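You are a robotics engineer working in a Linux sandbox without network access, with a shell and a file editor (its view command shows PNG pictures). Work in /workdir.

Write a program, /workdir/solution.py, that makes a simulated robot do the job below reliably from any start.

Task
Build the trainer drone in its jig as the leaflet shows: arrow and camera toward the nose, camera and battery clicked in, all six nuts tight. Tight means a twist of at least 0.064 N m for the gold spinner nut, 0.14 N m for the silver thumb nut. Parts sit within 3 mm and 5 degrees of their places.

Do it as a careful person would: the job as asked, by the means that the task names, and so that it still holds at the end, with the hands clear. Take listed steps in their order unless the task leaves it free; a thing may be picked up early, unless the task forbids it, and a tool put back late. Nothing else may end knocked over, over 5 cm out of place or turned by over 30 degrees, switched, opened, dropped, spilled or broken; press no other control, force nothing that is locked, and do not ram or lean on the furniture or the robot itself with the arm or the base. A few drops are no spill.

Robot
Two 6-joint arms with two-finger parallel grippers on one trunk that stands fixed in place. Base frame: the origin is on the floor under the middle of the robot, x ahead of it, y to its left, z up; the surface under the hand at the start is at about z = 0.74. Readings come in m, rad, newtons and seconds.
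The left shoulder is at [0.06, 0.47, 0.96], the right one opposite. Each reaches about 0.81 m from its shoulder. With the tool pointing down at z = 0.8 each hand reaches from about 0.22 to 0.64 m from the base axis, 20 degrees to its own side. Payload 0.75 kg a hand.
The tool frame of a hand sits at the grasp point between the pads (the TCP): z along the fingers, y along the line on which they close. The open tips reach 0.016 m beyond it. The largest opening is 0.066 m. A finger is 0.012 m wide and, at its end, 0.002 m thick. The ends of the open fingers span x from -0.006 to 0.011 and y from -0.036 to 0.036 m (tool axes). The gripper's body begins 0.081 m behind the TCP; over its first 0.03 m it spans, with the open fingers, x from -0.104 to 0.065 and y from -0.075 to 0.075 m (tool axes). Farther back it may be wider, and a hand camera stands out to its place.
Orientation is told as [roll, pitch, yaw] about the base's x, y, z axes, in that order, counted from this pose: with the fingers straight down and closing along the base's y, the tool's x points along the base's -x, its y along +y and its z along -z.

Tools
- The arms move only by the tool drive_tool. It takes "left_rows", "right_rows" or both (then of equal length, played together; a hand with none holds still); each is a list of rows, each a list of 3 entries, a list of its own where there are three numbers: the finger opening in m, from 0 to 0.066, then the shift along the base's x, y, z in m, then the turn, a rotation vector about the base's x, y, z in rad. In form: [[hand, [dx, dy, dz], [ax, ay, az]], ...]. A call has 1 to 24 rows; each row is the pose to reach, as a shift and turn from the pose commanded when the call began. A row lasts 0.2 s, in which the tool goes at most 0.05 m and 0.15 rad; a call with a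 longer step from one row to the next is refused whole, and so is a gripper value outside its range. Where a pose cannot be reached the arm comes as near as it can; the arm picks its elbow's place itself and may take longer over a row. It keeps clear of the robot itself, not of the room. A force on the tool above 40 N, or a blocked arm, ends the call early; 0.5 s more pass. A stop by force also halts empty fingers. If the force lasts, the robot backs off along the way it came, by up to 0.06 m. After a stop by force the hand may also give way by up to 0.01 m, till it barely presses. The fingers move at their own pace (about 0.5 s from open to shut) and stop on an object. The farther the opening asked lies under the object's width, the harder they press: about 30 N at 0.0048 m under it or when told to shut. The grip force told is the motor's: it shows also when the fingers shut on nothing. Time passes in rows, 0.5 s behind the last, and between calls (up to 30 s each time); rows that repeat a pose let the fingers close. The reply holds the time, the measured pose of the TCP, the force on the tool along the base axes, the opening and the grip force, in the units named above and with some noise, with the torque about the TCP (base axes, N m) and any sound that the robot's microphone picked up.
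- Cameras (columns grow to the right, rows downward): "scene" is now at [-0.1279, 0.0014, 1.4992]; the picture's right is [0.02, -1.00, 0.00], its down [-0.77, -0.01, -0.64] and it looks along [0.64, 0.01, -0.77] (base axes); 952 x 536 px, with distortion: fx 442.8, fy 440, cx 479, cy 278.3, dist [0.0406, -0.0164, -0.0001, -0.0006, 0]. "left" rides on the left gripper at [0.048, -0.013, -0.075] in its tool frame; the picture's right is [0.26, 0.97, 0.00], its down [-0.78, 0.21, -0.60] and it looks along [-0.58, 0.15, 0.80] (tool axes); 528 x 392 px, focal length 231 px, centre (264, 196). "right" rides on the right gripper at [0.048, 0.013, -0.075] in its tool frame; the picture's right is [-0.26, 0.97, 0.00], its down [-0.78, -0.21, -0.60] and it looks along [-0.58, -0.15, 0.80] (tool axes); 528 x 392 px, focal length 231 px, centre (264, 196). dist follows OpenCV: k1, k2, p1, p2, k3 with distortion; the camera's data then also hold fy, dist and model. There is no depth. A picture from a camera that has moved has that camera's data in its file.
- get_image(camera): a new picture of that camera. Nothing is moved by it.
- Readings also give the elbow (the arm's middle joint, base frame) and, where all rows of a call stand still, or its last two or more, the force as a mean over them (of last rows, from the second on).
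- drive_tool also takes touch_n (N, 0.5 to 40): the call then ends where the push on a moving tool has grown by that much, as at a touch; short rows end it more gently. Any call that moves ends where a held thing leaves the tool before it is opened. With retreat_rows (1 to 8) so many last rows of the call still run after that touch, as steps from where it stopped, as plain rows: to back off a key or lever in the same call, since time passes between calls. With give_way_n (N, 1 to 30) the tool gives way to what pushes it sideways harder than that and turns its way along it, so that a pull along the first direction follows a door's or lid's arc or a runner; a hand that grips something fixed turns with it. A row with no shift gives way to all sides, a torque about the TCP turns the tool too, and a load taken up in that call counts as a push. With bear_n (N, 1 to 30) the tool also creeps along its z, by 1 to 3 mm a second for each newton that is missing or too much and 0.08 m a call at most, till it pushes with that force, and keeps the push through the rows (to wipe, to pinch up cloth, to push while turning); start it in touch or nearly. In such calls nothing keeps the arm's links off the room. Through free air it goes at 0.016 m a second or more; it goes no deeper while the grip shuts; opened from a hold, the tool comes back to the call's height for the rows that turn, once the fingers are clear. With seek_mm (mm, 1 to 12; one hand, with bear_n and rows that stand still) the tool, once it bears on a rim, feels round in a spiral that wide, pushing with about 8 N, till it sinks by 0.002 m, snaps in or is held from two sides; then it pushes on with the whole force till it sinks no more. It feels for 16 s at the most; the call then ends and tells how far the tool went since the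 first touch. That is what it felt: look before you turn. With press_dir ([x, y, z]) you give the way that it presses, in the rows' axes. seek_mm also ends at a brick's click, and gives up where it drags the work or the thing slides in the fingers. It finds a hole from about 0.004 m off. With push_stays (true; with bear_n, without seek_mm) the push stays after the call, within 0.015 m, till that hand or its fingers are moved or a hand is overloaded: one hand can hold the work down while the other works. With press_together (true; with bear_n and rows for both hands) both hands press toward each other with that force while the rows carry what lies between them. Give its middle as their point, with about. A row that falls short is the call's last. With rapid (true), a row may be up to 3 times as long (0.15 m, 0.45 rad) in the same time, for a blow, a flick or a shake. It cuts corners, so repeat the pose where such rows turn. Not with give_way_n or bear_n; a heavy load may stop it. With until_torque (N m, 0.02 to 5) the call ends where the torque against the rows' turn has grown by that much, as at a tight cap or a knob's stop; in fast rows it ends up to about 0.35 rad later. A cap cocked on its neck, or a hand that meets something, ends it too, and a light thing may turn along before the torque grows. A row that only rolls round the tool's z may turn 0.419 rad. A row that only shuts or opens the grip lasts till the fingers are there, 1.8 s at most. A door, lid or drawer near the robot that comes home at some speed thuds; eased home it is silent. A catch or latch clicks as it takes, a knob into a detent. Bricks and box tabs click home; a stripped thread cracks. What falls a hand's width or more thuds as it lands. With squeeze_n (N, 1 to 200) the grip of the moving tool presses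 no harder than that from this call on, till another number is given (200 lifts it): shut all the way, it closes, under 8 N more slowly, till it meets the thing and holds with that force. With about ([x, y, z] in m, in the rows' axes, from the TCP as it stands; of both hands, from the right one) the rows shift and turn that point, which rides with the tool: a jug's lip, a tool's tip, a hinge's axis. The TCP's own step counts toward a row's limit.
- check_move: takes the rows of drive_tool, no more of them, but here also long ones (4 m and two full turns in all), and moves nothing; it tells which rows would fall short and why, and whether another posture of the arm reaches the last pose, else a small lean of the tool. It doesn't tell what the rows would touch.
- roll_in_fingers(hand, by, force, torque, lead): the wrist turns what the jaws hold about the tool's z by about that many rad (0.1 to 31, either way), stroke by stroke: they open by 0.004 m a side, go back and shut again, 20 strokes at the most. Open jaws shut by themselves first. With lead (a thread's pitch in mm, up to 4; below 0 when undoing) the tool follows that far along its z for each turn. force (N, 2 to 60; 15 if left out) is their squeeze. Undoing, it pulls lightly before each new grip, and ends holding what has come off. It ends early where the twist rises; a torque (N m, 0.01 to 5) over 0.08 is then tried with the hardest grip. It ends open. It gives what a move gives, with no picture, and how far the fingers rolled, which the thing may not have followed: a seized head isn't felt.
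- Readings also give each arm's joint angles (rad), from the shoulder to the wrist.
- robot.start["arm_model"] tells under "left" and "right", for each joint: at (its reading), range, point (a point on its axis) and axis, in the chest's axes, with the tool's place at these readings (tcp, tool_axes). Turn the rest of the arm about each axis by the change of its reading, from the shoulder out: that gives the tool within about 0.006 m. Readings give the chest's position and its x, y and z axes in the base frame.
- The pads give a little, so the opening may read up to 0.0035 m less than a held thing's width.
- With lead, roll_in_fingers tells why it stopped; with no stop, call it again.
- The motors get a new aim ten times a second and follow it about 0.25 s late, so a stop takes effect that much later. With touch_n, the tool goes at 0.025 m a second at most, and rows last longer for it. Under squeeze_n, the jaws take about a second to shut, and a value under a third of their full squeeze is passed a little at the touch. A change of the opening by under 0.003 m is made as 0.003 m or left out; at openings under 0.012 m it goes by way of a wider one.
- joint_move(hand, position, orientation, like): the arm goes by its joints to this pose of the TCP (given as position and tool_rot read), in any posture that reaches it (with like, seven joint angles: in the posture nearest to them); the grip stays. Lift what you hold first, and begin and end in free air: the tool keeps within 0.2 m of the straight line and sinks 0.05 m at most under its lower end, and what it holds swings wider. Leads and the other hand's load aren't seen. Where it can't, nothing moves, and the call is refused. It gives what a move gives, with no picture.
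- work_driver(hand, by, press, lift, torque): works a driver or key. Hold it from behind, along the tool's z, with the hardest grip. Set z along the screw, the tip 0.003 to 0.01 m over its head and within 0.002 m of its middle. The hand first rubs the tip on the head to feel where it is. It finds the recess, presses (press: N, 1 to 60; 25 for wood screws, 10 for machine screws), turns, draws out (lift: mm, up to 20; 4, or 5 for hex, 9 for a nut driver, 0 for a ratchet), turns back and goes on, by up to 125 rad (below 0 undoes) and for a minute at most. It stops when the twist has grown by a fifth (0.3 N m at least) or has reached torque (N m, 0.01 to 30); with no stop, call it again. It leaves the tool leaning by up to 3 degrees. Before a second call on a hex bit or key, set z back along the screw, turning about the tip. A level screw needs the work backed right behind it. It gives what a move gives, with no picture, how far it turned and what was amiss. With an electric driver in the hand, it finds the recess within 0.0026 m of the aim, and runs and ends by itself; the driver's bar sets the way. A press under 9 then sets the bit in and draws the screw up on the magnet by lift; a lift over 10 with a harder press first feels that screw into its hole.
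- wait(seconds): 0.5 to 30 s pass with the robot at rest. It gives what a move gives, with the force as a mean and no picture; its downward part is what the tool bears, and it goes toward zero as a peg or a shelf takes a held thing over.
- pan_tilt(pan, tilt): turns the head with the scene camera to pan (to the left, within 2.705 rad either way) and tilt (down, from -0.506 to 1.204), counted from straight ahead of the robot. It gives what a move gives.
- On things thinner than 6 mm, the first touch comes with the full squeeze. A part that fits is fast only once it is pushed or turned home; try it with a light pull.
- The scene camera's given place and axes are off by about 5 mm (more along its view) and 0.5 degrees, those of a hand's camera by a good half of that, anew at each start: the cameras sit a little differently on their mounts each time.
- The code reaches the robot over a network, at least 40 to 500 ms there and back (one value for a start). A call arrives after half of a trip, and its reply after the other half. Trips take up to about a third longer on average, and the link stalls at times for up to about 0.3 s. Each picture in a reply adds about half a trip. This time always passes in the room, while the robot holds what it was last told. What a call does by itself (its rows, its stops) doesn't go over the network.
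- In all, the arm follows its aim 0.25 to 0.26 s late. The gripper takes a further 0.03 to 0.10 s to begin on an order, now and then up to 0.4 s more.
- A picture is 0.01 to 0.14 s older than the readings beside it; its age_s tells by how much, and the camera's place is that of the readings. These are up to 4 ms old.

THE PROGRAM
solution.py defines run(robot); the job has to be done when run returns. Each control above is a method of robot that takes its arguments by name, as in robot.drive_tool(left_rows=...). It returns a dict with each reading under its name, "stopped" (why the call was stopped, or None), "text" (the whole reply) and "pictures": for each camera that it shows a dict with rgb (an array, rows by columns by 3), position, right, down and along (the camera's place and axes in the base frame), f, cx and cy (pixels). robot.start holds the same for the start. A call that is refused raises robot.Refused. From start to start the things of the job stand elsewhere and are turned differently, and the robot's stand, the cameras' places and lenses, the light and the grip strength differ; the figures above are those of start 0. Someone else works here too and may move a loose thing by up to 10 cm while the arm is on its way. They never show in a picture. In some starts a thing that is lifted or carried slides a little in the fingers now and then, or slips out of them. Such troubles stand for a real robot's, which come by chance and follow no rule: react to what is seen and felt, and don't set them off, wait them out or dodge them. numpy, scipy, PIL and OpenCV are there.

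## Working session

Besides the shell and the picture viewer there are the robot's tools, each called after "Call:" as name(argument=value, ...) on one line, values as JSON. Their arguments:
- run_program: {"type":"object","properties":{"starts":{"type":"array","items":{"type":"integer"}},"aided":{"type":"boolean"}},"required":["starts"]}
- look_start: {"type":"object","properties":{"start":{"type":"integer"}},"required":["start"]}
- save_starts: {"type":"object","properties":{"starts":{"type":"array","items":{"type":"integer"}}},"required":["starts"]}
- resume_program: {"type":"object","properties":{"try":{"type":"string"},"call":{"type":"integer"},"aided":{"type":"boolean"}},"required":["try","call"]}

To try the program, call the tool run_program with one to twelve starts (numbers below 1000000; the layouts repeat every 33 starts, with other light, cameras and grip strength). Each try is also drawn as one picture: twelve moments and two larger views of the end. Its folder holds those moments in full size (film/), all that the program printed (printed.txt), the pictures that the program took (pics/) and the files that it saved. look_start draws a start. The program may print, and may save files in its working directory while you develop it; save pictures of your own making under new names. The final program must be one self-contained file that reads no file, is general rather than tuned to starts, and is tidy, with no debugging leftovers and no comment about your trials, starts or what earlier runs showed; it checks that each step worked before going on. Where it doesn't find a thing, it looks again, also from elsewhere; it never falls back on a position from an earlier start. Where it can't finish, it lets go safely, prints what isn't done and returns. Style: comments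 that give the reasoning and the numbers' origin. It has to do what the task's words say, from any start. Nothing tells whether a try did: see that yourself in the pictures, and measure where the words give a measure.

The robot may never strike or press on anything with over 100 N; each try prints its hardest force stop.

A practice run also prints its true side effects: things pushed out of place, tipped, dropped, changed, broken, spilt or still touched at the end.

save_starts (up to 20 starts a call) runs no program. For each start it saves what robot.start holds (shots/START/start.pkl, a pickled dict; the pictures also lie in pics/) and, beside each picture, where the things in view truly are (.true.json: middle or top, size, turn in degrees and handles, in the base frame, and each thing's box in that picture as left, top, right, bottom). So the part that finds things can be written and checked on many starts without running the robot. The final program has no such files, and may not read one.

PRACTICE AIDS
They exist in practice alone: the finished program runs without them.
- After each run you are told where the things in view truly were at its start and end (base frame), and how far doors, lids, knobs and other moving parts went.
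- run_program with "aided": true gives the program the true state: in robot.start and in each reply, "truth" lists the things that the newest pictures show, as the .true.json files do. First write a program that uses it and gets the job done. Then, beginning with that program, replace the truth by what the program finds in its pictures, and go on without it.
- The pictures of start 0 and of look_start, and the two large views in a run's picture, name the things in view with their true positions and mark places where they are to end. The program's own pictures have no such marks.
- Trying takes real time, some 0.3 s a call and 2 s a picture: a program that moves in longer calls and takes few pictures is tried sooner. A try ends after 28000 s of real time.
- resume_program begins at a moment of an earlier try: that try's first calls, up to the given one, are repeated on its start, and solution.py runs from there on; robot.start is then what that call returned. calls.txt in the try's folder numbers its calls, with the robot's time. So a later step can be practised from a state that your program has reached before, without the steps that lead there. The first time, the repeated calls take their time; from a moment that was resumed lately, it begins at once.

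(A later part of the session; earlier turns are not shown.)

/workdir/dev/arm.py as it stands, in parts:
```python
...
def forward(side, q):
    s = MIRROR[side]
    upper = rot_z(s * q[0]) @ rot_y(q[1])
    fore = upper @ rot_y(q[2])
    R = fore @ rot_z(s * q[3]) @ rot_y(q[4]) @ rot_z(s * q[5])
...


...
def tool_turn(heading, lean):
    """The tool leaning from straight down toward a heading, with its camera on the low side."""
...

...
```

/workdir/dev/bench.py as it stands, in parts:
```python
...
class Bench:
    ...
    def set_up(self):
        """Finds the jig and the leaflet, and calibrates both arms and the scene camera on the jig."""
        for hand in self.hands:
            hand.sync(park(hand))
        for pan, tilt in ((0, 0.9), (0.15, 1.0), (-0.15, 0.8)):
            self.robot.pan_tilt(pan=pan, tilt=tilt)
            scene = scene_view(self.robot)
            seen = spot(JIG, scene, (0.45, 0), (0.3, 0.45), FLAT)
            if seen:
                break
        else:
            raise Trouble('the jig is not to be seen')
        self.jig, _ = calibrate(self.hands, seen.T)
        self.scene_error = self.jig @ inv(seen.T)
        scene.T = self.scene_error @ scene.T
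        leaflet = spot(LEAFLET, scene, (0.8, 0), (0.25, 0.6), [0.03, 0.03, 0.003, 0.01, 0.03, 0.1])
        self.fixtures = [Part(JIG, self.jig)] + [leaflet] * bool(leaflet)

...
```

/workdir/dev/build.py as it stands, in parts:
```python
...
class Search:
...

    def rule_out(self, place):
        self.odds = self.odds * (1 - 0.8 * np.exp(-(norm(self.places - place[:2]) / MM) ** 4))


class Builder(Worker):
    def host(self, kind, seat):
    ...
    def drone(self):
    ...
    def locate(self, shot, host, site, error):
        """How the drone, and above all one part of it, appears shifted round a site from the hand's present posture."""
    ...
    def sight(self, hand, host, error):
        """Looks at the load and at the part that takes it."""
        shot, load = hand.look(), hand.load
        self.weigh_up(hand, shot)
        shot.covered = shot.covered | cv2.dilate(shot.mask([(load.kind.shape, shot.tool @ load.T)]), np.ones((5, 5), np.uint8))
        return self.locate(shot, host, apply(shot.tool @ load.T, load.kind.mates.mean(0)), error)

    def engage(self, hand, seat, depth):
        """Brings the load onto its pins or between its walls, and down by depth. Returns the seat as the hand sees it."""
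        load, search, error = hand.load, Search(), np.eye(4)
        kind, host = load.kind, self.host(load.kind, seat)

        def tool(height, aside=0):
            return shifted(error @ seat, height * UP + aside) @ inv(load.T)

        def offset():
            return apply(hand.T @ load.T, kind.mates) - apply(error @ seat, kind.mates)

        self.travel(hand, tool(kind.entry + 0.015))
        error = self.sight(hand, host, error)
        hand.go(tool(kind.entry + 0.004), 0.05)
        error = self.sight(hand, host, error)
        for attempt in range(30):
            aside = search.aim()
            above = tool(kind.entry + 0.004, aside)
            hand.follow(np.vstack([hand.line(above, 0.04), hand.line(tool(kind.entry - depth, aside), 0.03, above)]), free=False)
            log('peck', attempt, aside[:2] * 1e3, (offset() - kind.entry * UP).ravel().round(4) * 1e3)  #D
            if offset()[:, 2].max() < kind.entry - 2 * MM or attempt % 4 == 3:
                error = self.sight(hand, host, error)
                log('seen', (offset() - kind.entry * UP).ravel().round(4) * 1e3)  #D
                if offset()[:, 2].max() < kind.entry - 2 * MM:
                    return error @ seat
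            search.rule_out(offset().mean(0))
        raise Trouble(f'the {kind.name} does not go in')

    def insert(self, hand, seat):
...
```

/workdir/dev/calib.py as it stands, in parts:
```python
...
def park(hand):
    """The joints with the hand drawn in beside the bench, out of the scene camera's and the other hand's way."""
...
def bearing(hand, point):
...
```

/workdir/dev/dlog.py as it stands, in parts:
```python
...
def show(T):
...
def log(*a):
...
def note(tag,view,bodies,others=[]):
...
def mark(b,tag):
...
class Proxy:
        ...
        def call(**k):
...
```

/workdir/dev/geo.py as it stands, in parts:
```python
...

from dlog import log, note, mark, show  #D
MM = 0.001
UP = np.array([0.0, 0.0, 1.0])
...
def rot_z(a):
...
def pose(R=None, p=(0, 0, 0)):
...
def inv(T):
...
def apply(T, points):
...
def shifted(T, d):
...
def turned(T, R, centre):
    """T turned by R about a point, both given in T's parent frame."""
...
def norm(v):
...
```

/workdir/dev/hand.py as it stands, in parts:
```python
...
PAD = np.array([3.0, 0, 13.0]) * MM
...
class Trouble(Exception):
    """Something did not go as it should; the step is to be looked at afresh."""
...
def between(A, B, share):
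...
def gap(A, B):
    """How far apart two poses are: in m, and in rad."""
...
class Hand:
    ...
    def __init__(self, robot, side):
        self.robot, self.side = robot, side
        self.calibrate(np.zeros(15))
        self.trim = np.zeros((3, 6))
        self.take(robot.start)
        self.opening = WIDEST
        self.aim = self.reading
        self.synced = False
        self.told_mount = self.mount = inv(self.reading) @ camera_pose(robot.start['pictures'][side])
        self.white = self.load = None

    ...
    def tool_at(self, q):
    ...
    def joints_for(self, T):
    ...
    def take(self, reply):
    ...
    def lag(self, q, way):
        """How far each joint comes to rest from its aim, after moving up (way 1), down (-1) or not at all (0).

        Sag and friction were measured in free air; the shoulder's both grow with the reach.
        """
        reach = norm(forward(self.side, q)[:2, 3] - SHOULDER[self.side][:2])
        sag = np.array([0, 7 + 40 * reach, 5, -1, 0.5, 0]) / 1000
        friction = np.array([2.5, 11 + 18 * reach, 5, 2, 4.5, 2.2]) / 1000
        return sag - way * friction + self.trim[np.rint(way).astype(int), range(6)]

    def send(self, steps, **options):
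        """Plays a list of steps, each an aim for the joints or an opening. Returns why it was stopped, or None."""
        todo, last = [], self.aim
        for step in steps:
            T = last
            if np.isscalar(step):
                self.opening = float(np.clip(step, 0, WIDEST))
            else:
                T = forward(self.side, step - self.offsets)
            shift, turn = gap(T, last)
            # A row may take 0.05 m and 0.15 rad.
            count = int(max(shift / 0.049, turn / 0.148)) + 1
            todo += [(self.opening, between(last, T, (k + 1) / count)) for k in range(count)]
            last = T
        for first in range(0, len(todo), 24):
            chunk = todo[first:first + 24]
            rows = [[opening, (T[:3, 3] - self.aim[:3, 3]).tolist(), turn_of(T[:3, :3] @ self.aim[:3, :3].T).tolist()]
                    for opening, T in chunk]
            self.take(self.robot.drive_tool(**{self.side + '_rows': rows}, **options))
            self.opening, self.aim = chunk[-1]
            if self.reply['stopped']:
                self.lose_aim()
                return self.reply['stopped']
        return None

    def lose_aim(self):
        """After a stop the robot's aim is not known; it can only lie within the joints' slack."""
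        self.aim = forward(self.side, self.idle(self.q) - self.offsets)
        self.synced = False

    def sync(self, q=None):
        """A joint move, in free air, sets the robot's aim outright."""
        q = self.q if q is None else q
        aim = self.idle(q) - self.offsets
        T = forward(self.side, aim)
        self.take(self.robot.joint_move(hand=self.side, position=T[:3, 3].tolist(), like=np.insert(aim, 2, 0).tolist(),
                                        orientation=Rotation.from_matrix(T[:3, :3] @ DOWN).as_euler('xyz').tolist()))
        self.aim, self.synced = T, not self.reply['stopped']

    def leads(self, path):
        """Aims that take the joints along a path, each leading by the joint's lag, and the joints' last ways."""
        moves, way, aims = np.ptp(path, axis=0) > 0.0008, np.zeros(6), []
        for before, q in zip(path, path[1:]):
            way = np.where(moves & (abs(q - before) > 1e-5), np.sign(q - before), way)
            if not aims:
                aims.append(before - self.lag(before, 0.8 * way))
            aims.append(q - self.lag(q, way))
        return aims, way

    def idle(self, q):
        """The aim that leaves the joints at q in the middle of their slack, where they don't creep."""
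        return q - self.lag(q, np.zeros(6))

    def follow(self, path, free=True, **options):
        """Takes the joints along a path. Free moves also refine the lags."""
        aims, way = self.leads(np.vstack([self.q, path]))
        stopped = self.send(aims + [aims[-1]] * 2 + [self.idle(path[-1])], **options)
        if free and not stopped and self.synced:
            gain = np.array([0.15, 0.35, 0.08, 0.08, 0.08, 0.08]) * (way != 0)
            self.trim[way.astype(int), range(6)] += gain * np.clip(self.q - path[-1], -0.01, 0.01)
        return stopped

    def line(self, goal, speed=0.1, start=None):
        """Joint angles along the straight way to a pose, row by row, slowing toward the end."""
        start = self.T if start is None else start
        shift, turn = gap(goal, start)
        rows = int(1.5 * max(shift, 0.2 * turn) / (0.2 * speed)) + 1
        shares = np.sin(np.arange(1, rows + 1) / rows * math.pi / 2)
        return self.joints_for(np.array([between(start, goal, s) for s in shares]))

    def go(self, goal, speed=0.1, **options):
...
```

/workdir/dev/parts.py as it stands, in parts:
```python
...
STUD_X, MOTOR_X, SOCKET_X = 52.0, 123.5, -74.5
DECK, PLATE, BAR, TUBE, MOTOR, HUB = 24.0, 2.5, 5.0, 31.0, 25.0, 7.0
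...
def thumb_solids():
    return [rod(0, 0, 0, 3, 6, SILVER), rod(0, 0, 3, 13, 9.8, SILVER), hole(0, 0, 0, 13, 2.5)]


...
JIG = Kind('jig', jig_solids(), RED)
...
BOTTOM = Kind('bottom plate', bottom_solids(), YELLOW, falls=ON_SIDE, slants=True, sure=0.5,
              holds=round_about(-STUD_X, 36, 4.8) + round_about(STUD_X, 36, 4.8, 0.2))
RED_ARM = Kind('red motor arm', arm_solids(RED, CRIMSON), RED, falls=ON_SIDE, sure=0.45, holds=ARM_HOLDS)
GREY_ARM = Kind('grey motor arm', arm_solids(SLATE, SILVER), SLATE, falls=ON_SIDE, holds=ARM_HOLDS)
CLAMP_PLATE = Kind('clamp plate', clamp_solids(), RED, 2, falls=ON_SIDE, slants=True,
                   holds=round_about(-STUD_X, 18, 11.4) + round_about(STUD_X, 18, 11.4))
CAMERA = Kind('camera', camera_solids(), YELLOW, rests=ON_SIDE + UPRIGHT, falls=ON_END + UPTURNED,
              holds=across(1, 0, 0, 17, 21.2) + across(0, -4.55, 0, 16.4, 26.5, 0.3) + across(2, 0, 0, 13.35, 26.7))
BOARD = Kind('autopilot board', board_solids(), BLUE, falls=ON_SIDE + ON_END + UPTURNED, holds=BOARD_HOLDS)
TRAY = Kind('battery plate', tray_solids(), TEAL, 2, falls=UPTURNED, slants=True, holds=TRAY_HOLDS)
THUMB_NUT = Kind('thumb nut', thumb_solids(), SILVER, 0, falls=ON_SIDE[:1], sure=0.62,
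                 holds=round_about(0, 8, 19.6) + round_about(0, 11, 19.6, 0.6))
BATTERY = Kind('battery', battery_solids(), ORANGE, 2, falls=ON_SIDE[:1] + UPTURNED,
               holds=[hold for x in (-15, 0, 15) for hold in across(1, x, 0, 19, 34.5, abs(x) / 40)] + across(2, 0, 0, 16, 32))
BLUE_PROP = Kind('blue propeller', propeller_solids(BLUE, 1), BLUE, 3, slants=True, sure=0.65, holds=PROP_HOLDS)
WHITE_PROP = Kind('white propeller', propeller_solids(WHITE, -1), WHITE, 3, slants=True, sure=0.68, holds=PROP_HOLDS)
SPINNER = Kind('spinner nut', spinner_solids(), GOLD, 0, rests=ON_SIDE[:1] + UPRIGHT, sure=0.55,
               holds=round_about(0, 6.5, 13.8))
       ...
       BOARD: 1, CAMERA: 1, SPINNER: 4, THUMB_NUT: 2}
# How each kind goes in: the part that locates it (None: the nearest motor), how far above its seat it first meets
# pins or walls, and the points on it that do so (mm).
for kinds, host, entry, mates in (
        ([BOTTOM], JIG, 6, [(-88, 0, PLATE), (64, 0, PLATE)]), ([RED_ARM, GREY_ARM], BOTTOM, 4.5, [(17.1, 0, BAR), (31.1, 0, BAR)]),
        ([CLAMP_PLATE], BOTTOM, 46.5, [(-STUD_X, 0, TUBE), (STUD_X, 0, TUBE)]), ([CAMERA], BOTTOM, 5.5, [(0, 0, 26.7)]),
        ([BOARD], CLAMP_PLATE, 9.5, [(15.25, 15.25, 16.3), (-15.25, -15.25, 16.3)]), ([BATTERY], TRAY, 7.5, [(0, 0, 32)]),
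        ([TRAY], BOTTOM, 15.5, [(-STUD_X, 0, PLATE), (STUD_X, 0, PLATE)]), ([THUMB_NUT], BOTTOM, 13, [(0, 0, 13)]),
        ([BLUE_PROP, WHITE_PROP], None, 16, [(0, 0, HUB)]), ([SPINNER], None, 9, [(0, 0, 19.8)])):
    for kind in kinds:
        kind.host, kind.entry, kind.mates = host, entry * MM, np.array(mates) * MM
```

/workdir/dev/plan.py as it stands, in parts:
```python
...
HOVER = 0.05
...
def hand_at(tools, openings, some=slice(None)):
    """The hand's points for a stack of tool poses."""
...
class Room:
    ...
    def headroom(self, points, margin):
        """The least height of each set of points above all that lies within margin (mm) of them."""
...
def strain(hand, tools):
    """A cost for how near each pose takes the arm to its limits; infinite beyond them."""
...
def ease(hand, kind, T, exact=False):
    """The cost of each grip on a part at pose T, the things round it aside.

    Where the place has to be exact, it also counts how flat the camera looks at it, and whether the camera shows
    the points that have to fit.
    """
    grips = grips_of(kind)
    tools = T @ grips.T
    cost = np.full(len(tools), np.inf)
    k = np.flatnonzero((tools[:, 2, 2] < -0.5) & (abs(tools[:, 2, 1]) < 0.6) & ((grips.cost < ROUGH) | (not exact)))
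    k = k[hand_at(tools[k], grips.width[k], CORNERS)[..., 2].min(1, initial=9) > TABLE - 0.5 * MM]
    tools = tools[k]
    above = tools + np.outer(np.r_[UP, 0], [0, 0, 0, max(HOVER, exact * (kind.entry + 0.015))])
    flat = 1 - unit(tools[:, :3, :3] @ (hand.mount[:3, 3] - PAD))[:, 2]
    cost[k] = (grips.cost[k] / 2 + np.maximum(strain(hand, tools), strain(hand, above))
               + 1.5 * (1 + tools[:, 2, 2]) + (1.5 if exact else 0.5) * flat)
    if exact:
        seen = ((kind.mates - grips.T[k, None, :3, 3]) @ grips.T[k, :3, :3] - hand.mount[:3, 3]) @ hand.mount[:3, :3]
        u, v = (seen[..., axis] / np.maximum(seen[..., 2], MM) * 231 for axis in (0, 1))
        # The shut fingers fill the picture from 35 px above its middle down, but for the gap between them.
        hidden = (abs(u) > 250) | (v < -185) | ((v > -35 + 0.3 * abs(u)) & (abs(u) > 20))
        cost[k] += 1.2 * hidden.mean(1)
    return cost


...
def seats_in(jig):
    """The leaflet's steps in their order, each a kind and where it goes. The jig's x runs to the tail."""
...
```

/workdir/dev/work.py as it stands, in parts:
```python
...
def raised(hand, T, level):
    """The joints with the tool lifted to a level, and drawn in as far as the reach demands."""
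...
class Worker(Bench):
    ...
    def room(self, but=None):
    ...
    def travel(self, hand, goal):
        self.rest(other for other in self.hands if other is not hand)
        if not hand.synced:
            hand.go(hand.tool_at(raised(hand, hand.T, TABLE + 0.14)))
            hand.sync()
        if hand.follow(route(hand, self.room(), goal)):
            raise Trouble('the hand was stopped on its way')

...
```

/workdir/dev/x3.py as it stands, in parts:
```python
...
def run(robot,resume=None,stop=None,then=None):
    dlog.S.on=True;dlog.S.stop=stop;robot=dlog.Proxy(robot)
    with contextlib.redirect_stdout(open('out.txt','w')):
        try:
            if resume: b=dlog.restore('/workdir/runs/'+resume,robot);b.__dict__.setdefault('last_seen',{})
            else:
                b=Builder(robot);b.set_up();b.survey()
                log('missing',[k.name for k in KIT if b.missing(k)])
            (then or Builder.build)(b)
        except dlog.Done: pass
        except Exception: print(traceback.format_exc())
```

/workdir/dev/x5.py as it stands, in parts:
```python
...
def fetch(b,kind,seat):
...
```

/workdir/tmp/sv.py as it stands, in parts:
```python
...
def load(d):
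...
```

```bash
cd /workdir/dev; python - <<'E'
s=open('hand.py').read()
s=s.replace("        self.trim = np.zeros((3, 6))\n","")
s=s.replace("""        self.aim = self.reading
        self.synced = False
""","        self.lose_aim()\n")
s=s.replace("        return sag - way * friction + self.trim[np.rint(way).astype(int), range(6)]\n","        return sag - way * friction\n")
a=s.index("    def lose_aim");b=s.index("    def line(self")
s=s[:a]+'''    def lose_aim(self):
        """At the start and after a stop, the pose last commanded is known only to lie within the joints' slack."""
        self.aim, self.doubt = forward(self.side, self.idle(self.q) - self.offsets), 20.0

    def learn_aim(self, q):
        """Corrects the belief in the commanded pose by where a free move to q has ended.

        doubt is the belief's variance in units of a move's own scatter, which is about 1 mm.
        """
        meant = forward(self.side, q - self.offsets)
        self.doubt = max(self.doubt + 0.05, gap(meant, self.reading)[0] / (2 * MM) - 1.5)
        gain = self.doubt / (self.doubt + 1)
        near = between(meant, self.reading, gain)
        self.aim = pose(near[:3, :3] @ meant[:3, :3].T @ self.aim[:3, :3], self.aim[:3, 3] + near[:3, 3] - meant[:3, 3])
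        self.doubt *= 1 - gain

    def jump(self, q):
        """A joint move, which works from any posture and sets the commanded pose outright."""
        aim = self.idle(q) - self.offsets
        T = forward(self.side, aim)
        self.take(self.robot.joint_move(hand=self.side, position=T[:3, 3].tolist(), like=np.insert(aim, 2, 0).tolist(),
                                        orientation=Rotation.from_matrix(T[:3, :3] @ DOWN).as_euler('xyz').tolist()))
        self.aim, self.doubt = T, 2.0

    def leads(self, path):
        """Aims that take the joints along a path, each leading by the joint's lag. The first takes up the slack."""
        moves, way, aims = np.ptp(path, axis=0) > 0.0008, np.zeros(6), []
        for q, step in zip(path, np.gradient(path, axis=0)):
            way = np.where(moves & (abs(step) > 1e-5), np.sign(step), way)
            aims.append(q - self.lag(q, way if aims else 0.8 * way))
        return aims

    def idle(self, q):
        """The aim that leaves the joints at q in the middle of their slack."""
        return q - self.lag(q, np.zeros(6))

    def follow(self, path, free=True, first=(), **options):
        """Takes the joints along a path, after some first steps, and waits two rows for them to arrive."""
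        aims = self.leads(np.vstack([self.q, path]))
        stopped = self.send([*first, *aims, aims[-1], aims[-1]], **options)
        if free and not stopped:
            self.learn_aim(path[-1])
        return stopped

'''+s[b:]
open('hand.py','w').write(s)
s=open('bench.py').read()
s=s.replace("hand.sync(park(hand))","hand.jump(park(hand))");open('bench.py','w').write(s)
s=open('work.py').read()
s=s.replace("""        if not hand.synced:
            hand.go(hand.tool_at(raised(hand, hand.T, TABLE + 0.14)))
            hand.sync()
""","""        if hand.doubt > 3:
            hand.follow(hand.line(hand.tool_at(raised(hand, hand.T, hand.T[2, 3] + HOVER))))
""");open('work.py','w').write(s)
s=open('x3.py').read()
s=s.replace("b.__dict__.setdefault('last_seen',{})","b.__dict__.setdefault('last_seen',{});[h.__dict__.setdefault('doubt',2.) for h in b.hands]");open('x3.py','w').write(s)
E
cat > screw.py <<'E'
from build import *
#--
PITCH = 0.8 * MM
# For each kind of nut: how high above its seat the fingertips stay (mm), and its width.
NUTS = {THUMB_NUT: (7.0, 19.6 * MM), SPINNER: (3.0, 13.8 * MM)}
# Headings are tried in steps of 4 degrees. A stroke of 32 such steps just fits in one call.
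HEADING_STEP, LONGEST = math.radians(4), 32


def best_stroke(hands, room, kind, seat):
    """The hand, its first pose and the angle for a long clockwise sweep round a nut, at one lean and with ease."""
    low, width = NUTS[kind]
    best = -np.inf, None, None, 0
    for hand in hands:
        headings = bearing(hand, seat[:3, 3]) - HEADING_STEP * np.arange(-67, 68)
        turns = np.array([pose(rot_z(heading), seat[:3, 3]) for heading in headings])
        for lean in np.radians(np.arange(-44, 61, 4)):
            R, drop = tool_turn(0, lean), 3 * math.cos(lean) + 5 * abs(math.sin(lean))
            tools = turns @ pose(R, (low + drop) * MM * UP - R @ PAD)
            q, cost = hand.joints_for(tools), strain(hand, tools)
            ok = cost < 0.8
            for opening in (width, width + 7 * MM):
                ok[ok] = room.headroom(hand_at(tools[ok], opening), 1) > -MM
            steps, run = abs(np.diff(q, axis=0)), 0
            for i in range(1, len(tools)):
                run = min(run + 1, LONGEST) if ok[i] and ok[i - 1] and steps[i - 1].max() < 0.25 else 0
                # The less the shoulder has to move, the truer the stroke.
                worth = math.log(run) - 0.3 * cost[i - run:i + 1].max() - 15 * steps[i - run:i, 1].mean() if run else -np.inf
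                if worth > best[0]:
                    best = worth, hand, tools[i - run], run * HEADING_STEP
    return best[1:]


class Runner:
    """Turns a nut clockwise, stroke by stroke. The squeeze sets the torque at which the fingers slip."""

    def __init__(self, builder, nut, seat):
        self.builder, self.nut, self.seat, self.error = builder, nut, seat, np.eye(4)
        self.hand, first, self.sweep = best_stroke(builder.hands, builder.room(nut), nut.kind, seat)
        log('stroke', self.hand.side, math.degrees(self.sweep), 'lean', math.degrees(math.acos(-first[2, 2])))  #D
        self.width = NUTS[nut.kind][1]
        # Rows of 8 degrees, and three shorter ones at each end.
        count = np.arange(round(self.sweep / (2 * HEADING_STEP)) + 3)
        shares = np.cumsum(np.r_[0, np.minimum(4, 1 + np.minimum(count, count[::-1]))])
        self.shares = shares / shares[-1]
        self.tools = np.array([turned(first, rot_z(-self.sweep * share), seat[:3, 3]) for share in self.shares])

    @property
    def height(self):
        return self.nut.T[2, 3] - self.seat[2, 3]

    def miss(self, k):
        return apply(self.hand.T, PAD) - apply(self.error @ self.tools[k], PAD)

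    def approach(self):
        hand = self.hand
        hand.send([self.width + 0.011] * 2)
        self.builder.travel(hand, shifted(self.tools[0], 0.025 * UP))
        self.look()
        hand.opening = self.width + 0.008
        hand.go(self.error @ self.tools[0], 0.04, free=False)

    def look(self):
        """Measures where the drone is for this hand, and how high the nut stands."""
        builder, nut, shot = self.builder, self.nut, self.hand.look()
        self.error = builder.locate(shot, builder.host(nut.kind, self.seat), nut.middle, self.error)
        others = [(part.kind.shape, self.error @ part.T) for part in builder.fixtures[:1] + builder.built if part is not nut]
        T, match, _ = fit([shot], nut.kind.shape, self.error @ nut.T, others, [0.3 * MM, 0.3 * MM, 2 * MM, 0.003, 0.003, 0.001], (5, 3, 2))
        note('nut', shot, [(nut.kind.shape, T)], others)  #D
        before = self.height  #D
        nut.T = shifted(self.seat, (inv(self.error @ self.seat) @ T)[2, 3] * UP)
        log('nut', before * 1e3, '->', self.height * 1e3, show(inv(self.error @ self.seat) @ T), match, truth('nut', self.seat), truth('battery plate', self.seat))  #D
        if match < 0.35:
            raise Trouble(f'the {nut.kind.name} is not on its thread')

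    def stroke(self, squeeze, **options):
        hand, tools = self.hand, self.error @ self.tools
        if norm(self.miss(0)) > 2.5 * MM:
            log('  again', self.miss(0) * 1e3)  #D
            hand.go(shifted(tools[0], 0.008 * UP), 0.05)
            hand.go(tools[0], 0.04, free=False)
        if norm(self.miss(0)) > 4.5 * MM:
            raise Trouble('the fingers do not get round the nut')
        start = self.miss(0)  #D
        # The hand bears down a little while it grips, so as not to lift the drone, and comes back in an arch.
        ahead = hand.leads(hand.joints_for(pose(None, -1.5 * MM * UP) @ tools))
        stopped = hand.send([0.0, ahead[0], *ahead, ahead[-1]], squeeze_n=squeeze, **options)
        gripped = abs(hand.width - self.width) < 3 * MM
        end, width, reply = self.miss(-1), hand.width, hand.reply  #D
        if stopped or not gripped:
            hand.send([self.width + 0.011] * 2)
            raise Trouble('the fingers lost the nut')
        arch = np.array([shifted(T, 4 * MM * UP * math.sin(math.pi * share) ** 0.5) for T, share in zip(tools, self.shares)])
        path = hand.joints_for(arch[::-1])
        back = hand.leads(path)
        if hand.send([back[0], self.width + 0.008, *back[1:], back[-1], back[-1]]):
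            raise Trouble('the hand was stopped')
        hand.learn_aim(path[-1])
        self.nut.T = shifted(self.nut.T, -min(max(self.height, 0), 0.9 * PITCH * self.sweep / (2 * math.pi)) * UP)
        log('  stroke', squeeze, (start * 1e3).round(1), (end * 1e3).round(1), width * 1e3, reply[hand.side + '_grip_force'], 'tz', float(np.array(reply[hand.side + '_ft_torque']) @ tools[-1][:3, 2]))  #D

    def turn(self, turns, squeeze):
        for _ in range(math.ceil(turns * 2 * math.pi / self.sweep)):
            self.stroke(squeeze)

    def leave(self):
        self.hand.go(shifted(self.hand.T, 0.04 * UP))
E
cat >> dlog.py <<'E'
def truth(name,seat,near=.06):
    t=sorted([t for t in S.truth if name in t['name']],key=lambda t:math.dist(t['centre'][:2],seat[:2,3]))
    return t and math.dist(t[0]['centre'][:2],seat[:2,3])<near and (t[0]['foot_top_z'],t[0]['yaw'],t[0]['tilt']) or ''
E
sed -i 's/from dlog import log, note, mark, show  #D/from dlog import log, note, mark, show, truth  #D/' geo.py
cat > x6.py <<'E'
from screw import *
from x5 import put,drop,fetch
import dlog
def down(b,nut,seat,leave):
    r=Runner(b,nut,seat);r.approach()
    for k in range(10):
        if r.height<leave+.2*MM: break
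        r.turn(min(r.height-leave,1.6*MM)/PITCH,10);r.look()
    r.leave();return r
def first(b):
    S=seats_in(b.jig);nut=drop(b,b.move.hand,S[9][1])
    down(b,nut,S[9][1],.0012);mark(b,'rear')
    nut=fetch(b,THUMB_NUT,S[10][1]);mark(b,'front on')
    down(b,nut,S[10][1],.0006);mark(b,'front')
E
sed -i 's/,free=False);log(.down./,free=False);log("down"/' x5.py
cat > ../solution.py <<'E'
import sys;sys.path.insert(0,'/workdir/dev')
import x3,x6
def run(robot): x3.run(robot,'014_start0/marks/418.pkl',then=x6.first)
E
python -c "import x6,x3"
```

```text
(no output)
```

Call:
resume_program(try="014_start0", call=418, aided=true)

```text
start 0: the program ran to its end; ended at 1198 s after 76 calls; force stops 0; side effects: none; picture: runs/022_start0/film.png
truly, at the start (base frame, m): bottom plate middle [0.665, -0.165, 0.767], turned -176.0 degrees; red motor arm middle [0.364, -0.246, 0.76], turned -1.0 degrees; red motor arm middle [0.363, -0.144, 0.76], turned 82.0 degrees; grey motor arm middle [0.422, -0.346, 0.76], turned 76.0 degrees; grey motor arm middle [0.367, -0.516, 0.76], turned 72.0 degrees; clamp plate middle [0.533, -0.26, 0.765], turned -58.0 degrees; autopilot board middle [0.345, -0.029, 0.748], turned -146.0 degrees; battery plate middle [0.642, -0.459, 0.751], turned -84.0 degrees; white propeller middle [0.454, 0.327, 0.764], turned 0.0 degrees; blue propeller middle [0.586, 0.329, 0.764], turned 0.0 degrees; white propeller middle [0.454, 0.191, 0.764], turned 0.0 degrees; blue propeller middle [0.573, 0.205, 0.75], turned 6.0 degrees; yellow camera middle [0.354, 0.054, 0.751], turned 157.0 degrees; silver thumb nut middle [0.408, 0.092, 0.746], turned 147.0 degrees; silver thumb nut middle [0.523, 0.429, 0.746], turned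 -35.0 degrees; trainer battery middle [0.323, -0.381, 0.756], turned 45.0 degrees
truly, at the end (base frame, m): bottom plate middle [0.493, -0.05, 0.791], turned -90.0 degrees; red motor arm middle [0.454, -0.104, 0.787], turned -133.0 degrees; red motor arm middle [0.453, 0.003, 0.787], turned 134.0 degrees; grey motor arm middle [0.559, 0.001, 0.787], turned 43.0 degrees; grey motor arm middle [0.559, -0.102, 0.787], turned -44.0 degrees; clamp plate middle [0.505, -0.05, 0.787], turned -90.0 degrees; autopilot board middle [0.505, -0.05, 0.783], turned -90.0 degrees; battery plate middle [0.505, -0.051, 0.808], turned -90.0 degrees; white propeller middle [0.454, 0.327, 0.764], turned 0.0 degrees; blue propeller middle [0.586, 0.329, 0.764], turned 0.0 degrees; white propeller middle [0.454, 0.191, 0.764], turned 0.0 degrees; blue propeller middle [0.573, 0.205, 0.75], turned 6.0 degrees; yellow camera middle [0.427, -0.051, 0.781], turned -90.0 degrees; silver thumb nut middle [0.557, -0.05, 0.813], turned 42.0 degrees; silver thumb nut middle [0.455, -0.052, 0.821], turned -126.0 degrees; trainer battery middle [0.323, -0.381, 0.756], turned 45.0 degrees
```

```bash
cd /workdir; grep -v "  settle\|sight" runs/022_start0/out.txt | cut -c1-170
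```

```text
 420 stroke right 112.00 lean 36.00
 424 nut 5.50 -> 5.16 [0.3 0.3 5.2 | -0.1 0.0 -0.0] 0.74 ([0.811, 0.824], 131.0, 0) ([0.803, 0.813], -90.0, 0)
 427   stroke 10 [ 0.5 -0.8  1.1] [ 0.3  0.  -1. ] 19.00 7.80 tz -0.01
 429   stroke 10 [ 0.2 -0.4  1. ] [ 0.2 -0.4  0.7] 18.20 8.50 tz -0.08
 431   stroke 10 [ 0.2 -0.4  1. ] [0.  0.5 0.4] 18.20 8.40 tz -0.06
 433   stroke 10 [-0.8  0.3  1. ] [0.1 0.1 0.4] 18.20 8.70 tz -0.06
 435   stroke 10 [-0.6  0.2  1.2] [ 1.  -0.1  0.3] 19.30 8.50 tz 0.01
 437   stroke 10 [ 0.3 -0.3  1.1] [1.2 0.  0.1] 18.20 8.30 tz -0.03
 439   stroke 10 [-0.1  1.   1. ] [ 1.7 -0.4  0.8] 19.30 7.60 tz -0.06
 440 nut 3.59 -> 3.57 [0.3 0.2 3.6 | -0.1 0.0 -0.0] 0.71 ([0.809, 0.822], 122.0, 0) ([0.803, 0.813], -90.0, 1)
 442   stroke 10 [-0.1  0.8  1.1] [ 0.6 -0.3  0.3] 18.20 8.30 tz 0.03
 444   stroke 10 [-0.  -0.3  1. ] [ 1.1  0.1 -1.3] 19.30 8.50 tz -0.01
 446   stroke 10 [0.1 1.  1.1] [ 0.9 -0.4 -0.3] 18.20 8.20 tz -0.04
 448   stroke 10 [-0.3  1.6  0.8] [0.3 0.2 0.2] 18.20 9.00 tz 0.00
 450   stroke 10 [ 0.9 -0.2  1. ] [ 1.2 -0.6 -0.4] 19.30 9.40 tz -0.00
 452   stroke 10 [-0.2  0.5  0.9] [ 1.  -0.1 -0.4] 18.20 8.80 tz -0.01
 454   stroke 10 [0.  0.8 1. ] [ 0.1 -0.1 -0.5] 18.20 8.50 tz 0.03
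 455 nut 2.00 -> 1.96 [0.2 0.2 2.0 | -0.1 0.0 -0.0] 0.68 ([0.807, 0.82], 96.0, 0) ([0.803, 0.813], -90.0, 1)
 457   stroke 10 [-0.4  0.3  0.6] [ 0.8 -0.8 -0. ] 19.30 8.40 tz 0.04
 459   stroke 10 [-0.2  1.1  0.9] [ 1.5 -0.8 -0.6] 18.20 8.00 tz 0.02
 461   stroke 10 [0.1 0.  0.8] [ 0.6 -0.1 -0.8] 18.20 8.50 tz -0.00
 463   stroke 10 [0.3 1.  1.1] [ 0.1 -0.3 -0.8] 19.00 8.10 tz 0.01
 464 nut 1.07 -> 0.73 [0.4 0.4 0.7 | -0.2 -0.0 -0.0] 0.68 ([0.806, 0.819], 41.0, 0) ([0.803, 0.813], -90.0, 1)
 465 MARK rear clock 1133 cpu 2
 472 inspect thumb nut [-1.4 0.3 -1.8 | 0.4 2.6 1.6] 0.73 foot -3.57 tilt 2.76
 472    flat 0.73 foot -3.37
 472 move thumb nut left 1.01 True
 474 refit [0.7 -1.6 -1.1 | -0.0 -0.0 0.1] 0.85 141.12
 476 refit [0.8 -1.8 -0.9 | -0.0 -0.1 0.0] 0.82 349.32
 476 grasp miss [0.3 -0.0 -1.0 | 0.0 -0.0 0.1]
 477 closed 18.80 of 19.60 [-0.0 0.7 -1.0 | -0.2 -0.1 0.0]
 479 in hand [-0.8 0.4 -1.3 | -0.1 0.1 -0.6] 0.75 18.80
 479    slid [-0.6 0.4 -1.2 | -0.2 4.1 -1.4] 0.75
 479 MARK held clock 1166 cpu 3
 481 in hand [-0.3 0.1 -2.2 | -0.2 0.2 -1.0] 0.82 18.80
 483 in hand [-0.3 0.1 -2.3 | -0.2 0.3 -1.1] 0.82 18.80
 484 peck 0 [0. 0.] [ 1.8 -0.3 -4. ]
 485 in hand [-0.7 0.4 -2.0 | -0.1 0.3 -0.5] 0.75 17.90
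 485    slid [-0.8 0.5 -1.9 | -0.7 -0.5 -2.6] 0.77
 485 seen [ 1.1  0.2 -4.7]
 486 down [0.3 1.5 8.3 | 0.2 -0.2 0.2]
 488 MARK front on clock 1182 cpu 4
 488 stroke right 128.00 lean 4.00
 494 nut 5.50 -> 5.97 [0.7 0.5 6.0 | -0.0 0.0 -75.0] 0.31 ([0.811, 0.83], -126.0, 20) ([0.803, 0.813], -90.0, 0)
Traceback (most recent call last):
  File "/workdir/dev/x3.py", line 12, in run
    (then or Builder.build)(b)
    ~~~~~~~~~~~~~~~~~~~~~~~^^^
  File "/workdir/dev/x6.py", line 14, in first
    down(b,nut,S[10][1],.0006);mark(b,'front')
    ~~~~^^^^^^^^^^^^^^^^^^^^^^
  File "/workdir/dev/x6.py", line 5, in down
    r=Runner(b,nut,seat);r.approach()
                         ~~~~~~~~~~^^
  File "/workdir/dev/screw.py", line 59, in approach
    self.look()
    ~~~~~~~~~^^
  File "/workdir/dev/screw.py", line 74, in look
    raise Trouble(f'the {nut.kind.name} is not on its thread')
hand.Trouble: the thumb nut is not on its thread
```

```bash
cd /workdir; python tmp/nv.py 022 3 500 0481*sight 0483*sight 0485*sight 0485*held 0494*nut 0424*nut; grep -E "peck|seen|down" runs/014_start0/out.txt | tail -8
```

```text
6
 366 peck 0 [0. 0.] [ 0.1 -0.2 -7.4  0.1 -0.2 -7.7]
 367 seen [ 0.3 -0.3 -7.8  0.3 -0.3 -8. ]
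 368 down [1.4 0.4 1.5 | 0.4 -0.6 -0.1]
 392 peck 0 [0. 0.] [-0.1 -1.1 -8.5 -0.1 -1.4 -8.3]
 393 seen [ 0.5 -0.9 -9.3  0.5 -0.9 -8.4]
 394 down [1.2 0.5 0.3 | 0.2 -0.4 -0.1]
 417 peck 0 [0. 0.] [  0.   -1.5 -10.4]
 418 seen [-0.7 -1.4 -9.6]
```

View /workdir/tmp/m.png

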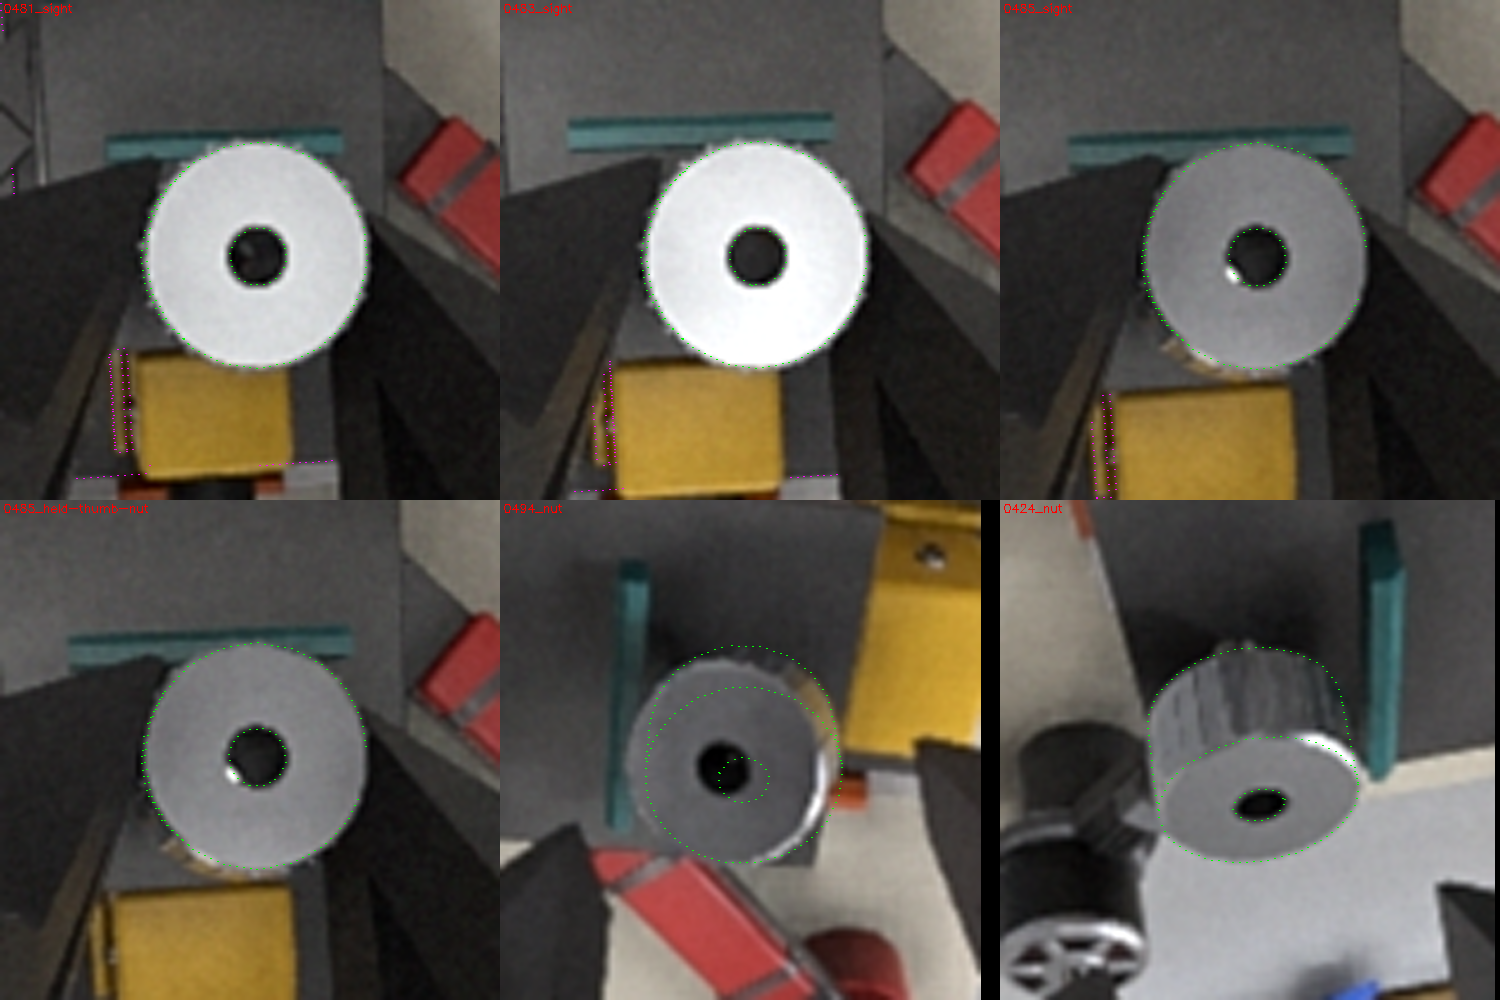

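```bash
cd /workdir/dev; cat >> x6.py <<'E'
def spiral(hand,goal,r=.002,n=16):
    a=np.arange(1,n+1)/n
    return hand.joints_for(np.array([shifted(goal,r*min(1,2*(1-s))*np.array([math.cos(4*math.pi*s),math.sin(4*math.pi*s),0])) for s in a]))
def trials(b,name='nut',offs=((0,0),(1.5,0),(0,1.5),(-1.5,0),(0,-1.5),(2.5,0),(0,2.5),(-2.5,0),(0,-2.5),(3.5,0),(0,3.5))):
    hand=b.move.hand;seat=b.move.goal;load=hand.load;kind=load.kind;host=b.host(kind,seat);error=np.eye(4)
    tool=lambda h,a=0:shifted(error@seat,h*UP+a)@inv(load.T)
    def rep(tag):
        hand.look();log(tag,((apply(hand.T@load.T,kind.mates)-apply(error@seat,kind.mates)).ravel()*1e3).round(1),hand.width*1e3,truth(name,seat))
    b.travel(hand,tool(kind.entry+.015));error=b.sight(hand,host,error);hand.go(tool(kind.entry+.004),.05);error=b.sight(hand,host,error)
    for o in offs:
        a=np.r_[o,0]*MM;above=tool(kind.entry+.004,a)
        hand.go(above,.04);rep(f'above {o}')
        hand.follow(hand.line(tool(kind.entry-.009,a),.03),free=False);rep('  peck')
        hand.follow(spiral(hand,tool(kind.entry-.011)),free=False);rep('  wiggle')
        hand.go(tool(kind.entry+.006),.03,free=False)
E
cat > ../solution.py <<'E'
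import sys;sys.path.insert(0,'/workdir/dev')
import x3,x6
def run(robot): x3.run(robot,'022_start0/marks/479.pkl',then=x6.trials)
E
```

```text
(no output)
```

Call:
resume_program(try="022_start0", call=479, aided=true)

```text
start 0: the program ran to its end; ended at 1292 s after 81 calls; force stops 0; side effects: tq nut is still touched; picture: runs/023_start0/film.png
truly, at the start (base frame, m): bottom plate middle [0.665, -0.165, 0.767], turned -176.0 degrees; red motor arm middle [0.364, -0.246, 0.76], turned -1.0 degrees; red motor arm middle [0.363, -0.144, 0.76], turned 82.0 degrees; grey motor arm middle [0.422, -0.346, 0.76], turned 76.0 degrees; grey motor arm middle [0.367, -0.516, 0.76], turned 72.0 degrees; clamp plate middle [0.533, -0.26, 0.765], turned -58.0 degrees; autopilot board middle [0.345, -0.029, 0.748], turned -146.0 degrees; battery plate middle [0.642, -0.459, 0.751], turned -84.0 degrees; white propeller middle [0.454, 0.327, 0.764], turned 0.0 degrees; blue propeller middle [0.586, 0.329, 0.764], turned 0.0 degrees; white propeller middle [0.454, 0.191, 0.764], turned 0.0 degrees; blue propeller middle [0.573, 0.205, 0.75], turned 6.0 degrees; yellow camera middle [0.354, 0.054, 0.751], turned 157.0 degrees; silver thumb nut middle [0.408, 0.092, 0.746], turned 147.0 degrees; silver thumb nut middle [0.523, 0.429, 0.746], turned -35.0 degrees; trainer battery middle [0.323, -0.381, 0.756], turned 45.0 degrees
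truly, at the end (base frame, m): bottom plate middle [0.493, -0.05, 0.791], turned -90.0 degrees; red motor arm middle [0.453, -0.104, 0.787], turned -133.0 degrees; red motor arm middle [0.453, 0.003, 0.787], turned 134.0 degrees; grey motor arm middle [0.559, 0.001, 0.787], turned 42.0 degrees; grey motor arm middle [0.558, -0.102, 0.787], turned -44.0 degrees; clamp plate middle [0.504, -0.05, 0.787], turned -90.0 degrees; battery plate middle [0.504, -0.05, 0.808], turned -90.0 degrees; white propeller middle [0.454, 0.327, 0.764], turned 0.0 degrees; blue propeller middle [0.586, 0.329, 0.764], turned 0.0 degrees; white propeller middle [0.454, 0.191, 0.764], turned 0.0 degrees; blue propeller middle [0.573, 0.205, 0.75], turned 6.0 degrees; yellow camera middle [0.426, -0.05, 0.781], turned -90.0 degrees; silver thumb nut middle [0.454, -0.052, 0.837], turned -126.0 degrees; trainer battery middle [0.323, -0.381, 0.756], turned 45.0 degrees; gold spinner nut middle [0.356, 0.126, 0.747], turned 30.0 degrees; gold spinner nut middle [0.331, 0.366, 0.747], turned 166.0 degrees
```

```bash
cd /workdir; grep -v "  settle\|sight" runs/023_start0/out.txt | cut -c1-170
```

```text
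 481 in hand [-0.3 0.1 -2.3 | -0.2 0.3 -1.0] 0.82 18.80
 483 in hand [-0.3 0.2 -2.3 | -0.2 0.3 -0.8] 0.81 18.80
 485 above (0, 0) [-0.2 -0.3 17.4] 18.80 ([0.824, 0.838], -113.0, 1)
 487   peck [ 0.2 -2.2 10.4] 18.80 ([0.818, 0.831], -114.0, 1)
 489   wiggle [ 1.4 -2.8 10.3] 18.50 ([0.817, 0.831], -115.0, 2)
 492 above (1.5, 0) [ 0.2 -0.7 17.7] 18.50 ([0.825, 0.839], -115.0, 3)
 494   peck [ 1.6 -1.9 10. ] 18.50 ([0.817, 0.831], -115.0, 3)
 496   wiggle [ 1.1 -2.  11.8] 18.50 ([0.819, 0.833], -115.0, 2)
 499 above (0, 1.5) [-0.   2.5 15. ] 18.50 ([0.822, 0.836], -115.0, 3)
 501   peck [0.6 1.7 9.4] 18.50 ([0.816, 0.831], -115.0, 3)
 503   wiggle [1.6 0.5 4.1] 17.60 ([0.811, 0.827], -125.0, 8)
 506 above (-1.5, 0) [-2.2 -0.5 15.2] 17.60 ([0.822, 0.838], -125.0, 7)
 508   peck [-1.3 -1.8  9.8] 17.60 ([0.817, 0.833], -126.0, 7)
 510   wiggle [ 0.8 -1.8  9.8] 17.60 ([0.817, 0.832], -125.0, 7)
 513 above (0, -1.5) [-0.1 -1.7 18. ] 17.60 ([0.825, 0.841], -126.0, 8)
 515   peck [ 0.5 -2.6  9.7] 17.60 ([0.816, 0.832], -126.0, 7)
 517   wiggle [ 1.4 -2.8  9.8] 17.60 ([0.816, 0.832], -126.0, 7)
 520 above (2.5, 0) [ 1.4 -1.9 17.2] 17.60 ([0.824, 0.84], -126.0, 7)
 522   peck [ 4.  -1.5  9.4] 17.60 ([0.816, 0.832], -126.0, 7)
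 524   wiggle [ 2.9 -1.2  9.5] 17.60 ([0.816, 0.832], -126.0, 7)
 527 above (0, 2.5) [ 1.2  2.4 16.1] 17.60 ([0.823, 0.839], -126.0, 7)
 529   peck [1.  2.5 9.4] 17.60 ([0.816, 0.832], -126.0, 7)
 531   wiggle [0.9 1.3 4.4] 17.60 ([0.811, 0.827], -126.0, 7)
 534 above (-2.5, 0) [-1.9  0.3 15.6] 17.60 ([0.822, 0.838], -126.0, 8)
 536   peck [-0.9 -0.8  9.7] 17.60 ([0.817, 0.832], -126.0, 7)
 538   wiggle [ 0.6 -2.   9.9] 17.60 ([0.817, 0.832], -126.0, 6)
 541 above (0, -2.5) [-0.7 -2.  17.3] 17.60 ([0.824, 0.84], -126.0, 7)
 543   peck [-0.4 -2.7  9.8] 17.60 ([0.817, 0.832], -126.0, 7)
 545   wiggle [ 1.8 -1.1  9.8] 17.60 ([0.816, 0.832], -126.0, 7)
 548 above (3.5, 0) [ 2.7  1.9 17.7] 17.60 ([0.824, 0.84], -126.0, 7)
 550   peck [ 5.4 -0.6  9.1] 17.60 ([0.816, 0.832], -126.0, 7)
 552   wiggle [ 3.4 -1.4  9.6] 17.60 ([0.816, 0.832], -126.0, 7)
 555 above (0, 3.5) [-0.4  3.3 15. ] 17.60 ([0.822, 0.838], -126.0, 7)
 557   peck [0.5 3.  9.6] 17.60 ([0.817, 0.832], -126.0, 7)
 559   wiggle [ 2.6 -2.3  9.9] 17.60 ([0.816, 0.832], -126.0, 7)
```

```bash
cd /workdir/dev; python - <<'E'
s=open('parts.py').read()
s=s.replace("rod(0, 0, 3, 13, 9.8, SILVER)","rod(0, 0, 3, 13, 9.6, SILVER)")
a=s.index("# How each kind goes in")
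s=s[:a]+'''# How each kind goes in: the part that locates it (None: the nearest motor), how far above its seat it first meets
# pins or walls, under what height it is surely past their ends, and the points on it that meet them (mm).
STUDS = [(-STUD_X, 0), (STUD_X, 0)]
for kinds, host, entry, inside, mates, top in (
        ([BOTTOM], JIG, 6, 3, [(-88, 0), (64, 0)], PLATE), ([RED_ARM, GREY_ARM], BOTTOM, 4.5, 2.3, [(17.1, 0), (31.1, 0)], BAR),
        ([CLAMP_PLATE], BOTTOM, 46, 42, STUDS, TUBE), ([CAMERA], BOTTOM, 5.5, 3.5, [(0, 0)], 26.7),
        ([BOARD], CLAMP_PLATE, 9.5, 5.5, [(15.25, 15.25), (-15.25, -15.25)], 16.3), ([TRAY], BOTTOM, 15, 11, STUDS, PLATE),
        ([THUMB_NUT], BOTTOM, 12, 8.3, [(0, 0)], 13), ([BATTERY], TRAY, 7.5, 5, [(0, 0)], 32),
        ([BLUE_PROP, WHITE_PROP], None, 15, 11, [(0, 0)], HUB), ([SPINNER], None, 8.5, 6, [(0, 0)], 19.8)):
    for kind in kinds:
        kind.host, kind.entry, kind.inside = host, entry * MM, inside * MM
        kind.mates = np.array([(x, y, 0) for x, y in mates]) * MM
        kind.marks = kind.mates + top * MM * UP
'''
open('parts.py','w').write(s)
s=open('plan.py').read()
s=s.replace("kind.mates - grips.T","kind.marks - grips.T");open('plan.py','w').write(s)
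s=open('build.py').read()
s=s.replace('''    def rule_out(self, place):
        self.odds = self.odds * (1 - 0.8 * np.exp(-(norm(self.places - place[:2]) / MM) ** 4))
''','''    def rule_out(self, aim, end):
        """A blocked tip slides from about its aim to where it ends, and the hole was not on that way."""
        for place, share in ((aim, 0.55), ((aim + end) / 2, 0.45), (end, 0.55)):
            self.odds = self.odds * (1 - share * np.exp(-(norm(self.places - place[:2]) / MM) ** 4))
''')
s=s.replace("search.rule_out(offset().mean(0))","search.rule_out(aside, offset().mean(0))")
s=s.replace("< kind.entry - 2 * MM","< kind.inside").replace("(offset() - kind.entry * UP)","offset()")
s=s.replace("site = self.drone()","site = self.drone()").replace("load.kind.mates.mean(0)), error)","load.kind.marks.mean(0)), error)")
open('build.py','w').write(s)
s=open('x6.py').read()
s+='''
def torque(b):
    S=seats_in(b.jig);nut=put(b,b.move.hand,b.move.goal);mark(b,'front on')
    down(b,nut,S[10][1],.0006);mark(b,'front')
    def strokes(nut,seat,squeezes):
        r=Runner(b,nut,seat);r.approach()
        for sq in squeezes:
            r.stroke(sq);r.look()
        r.leave()
    strokes(b.built[-2],S[9][1],[6]*5);mark(b,'rear snug')
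    strokes(nut,S[10][1],[6]*6+[10]*3+[15]*3);mark(b,'front 15')
    strokes(nut,S[10][1],[20]*3+[25]*3+[200]*4);mark(b,'front 30')
'''
open('x6.py','w').write(s)
E
cat > ../solution.py <<'E'
import sys;sys.path.insert(0,'/workdir/dev')
import x3,x6
def run(robot): x3.run(robot,'022_start0/marks/479.pkl',then=x6.torque)
E
python -c "import x6,x3"
```

```text
(no output)
```

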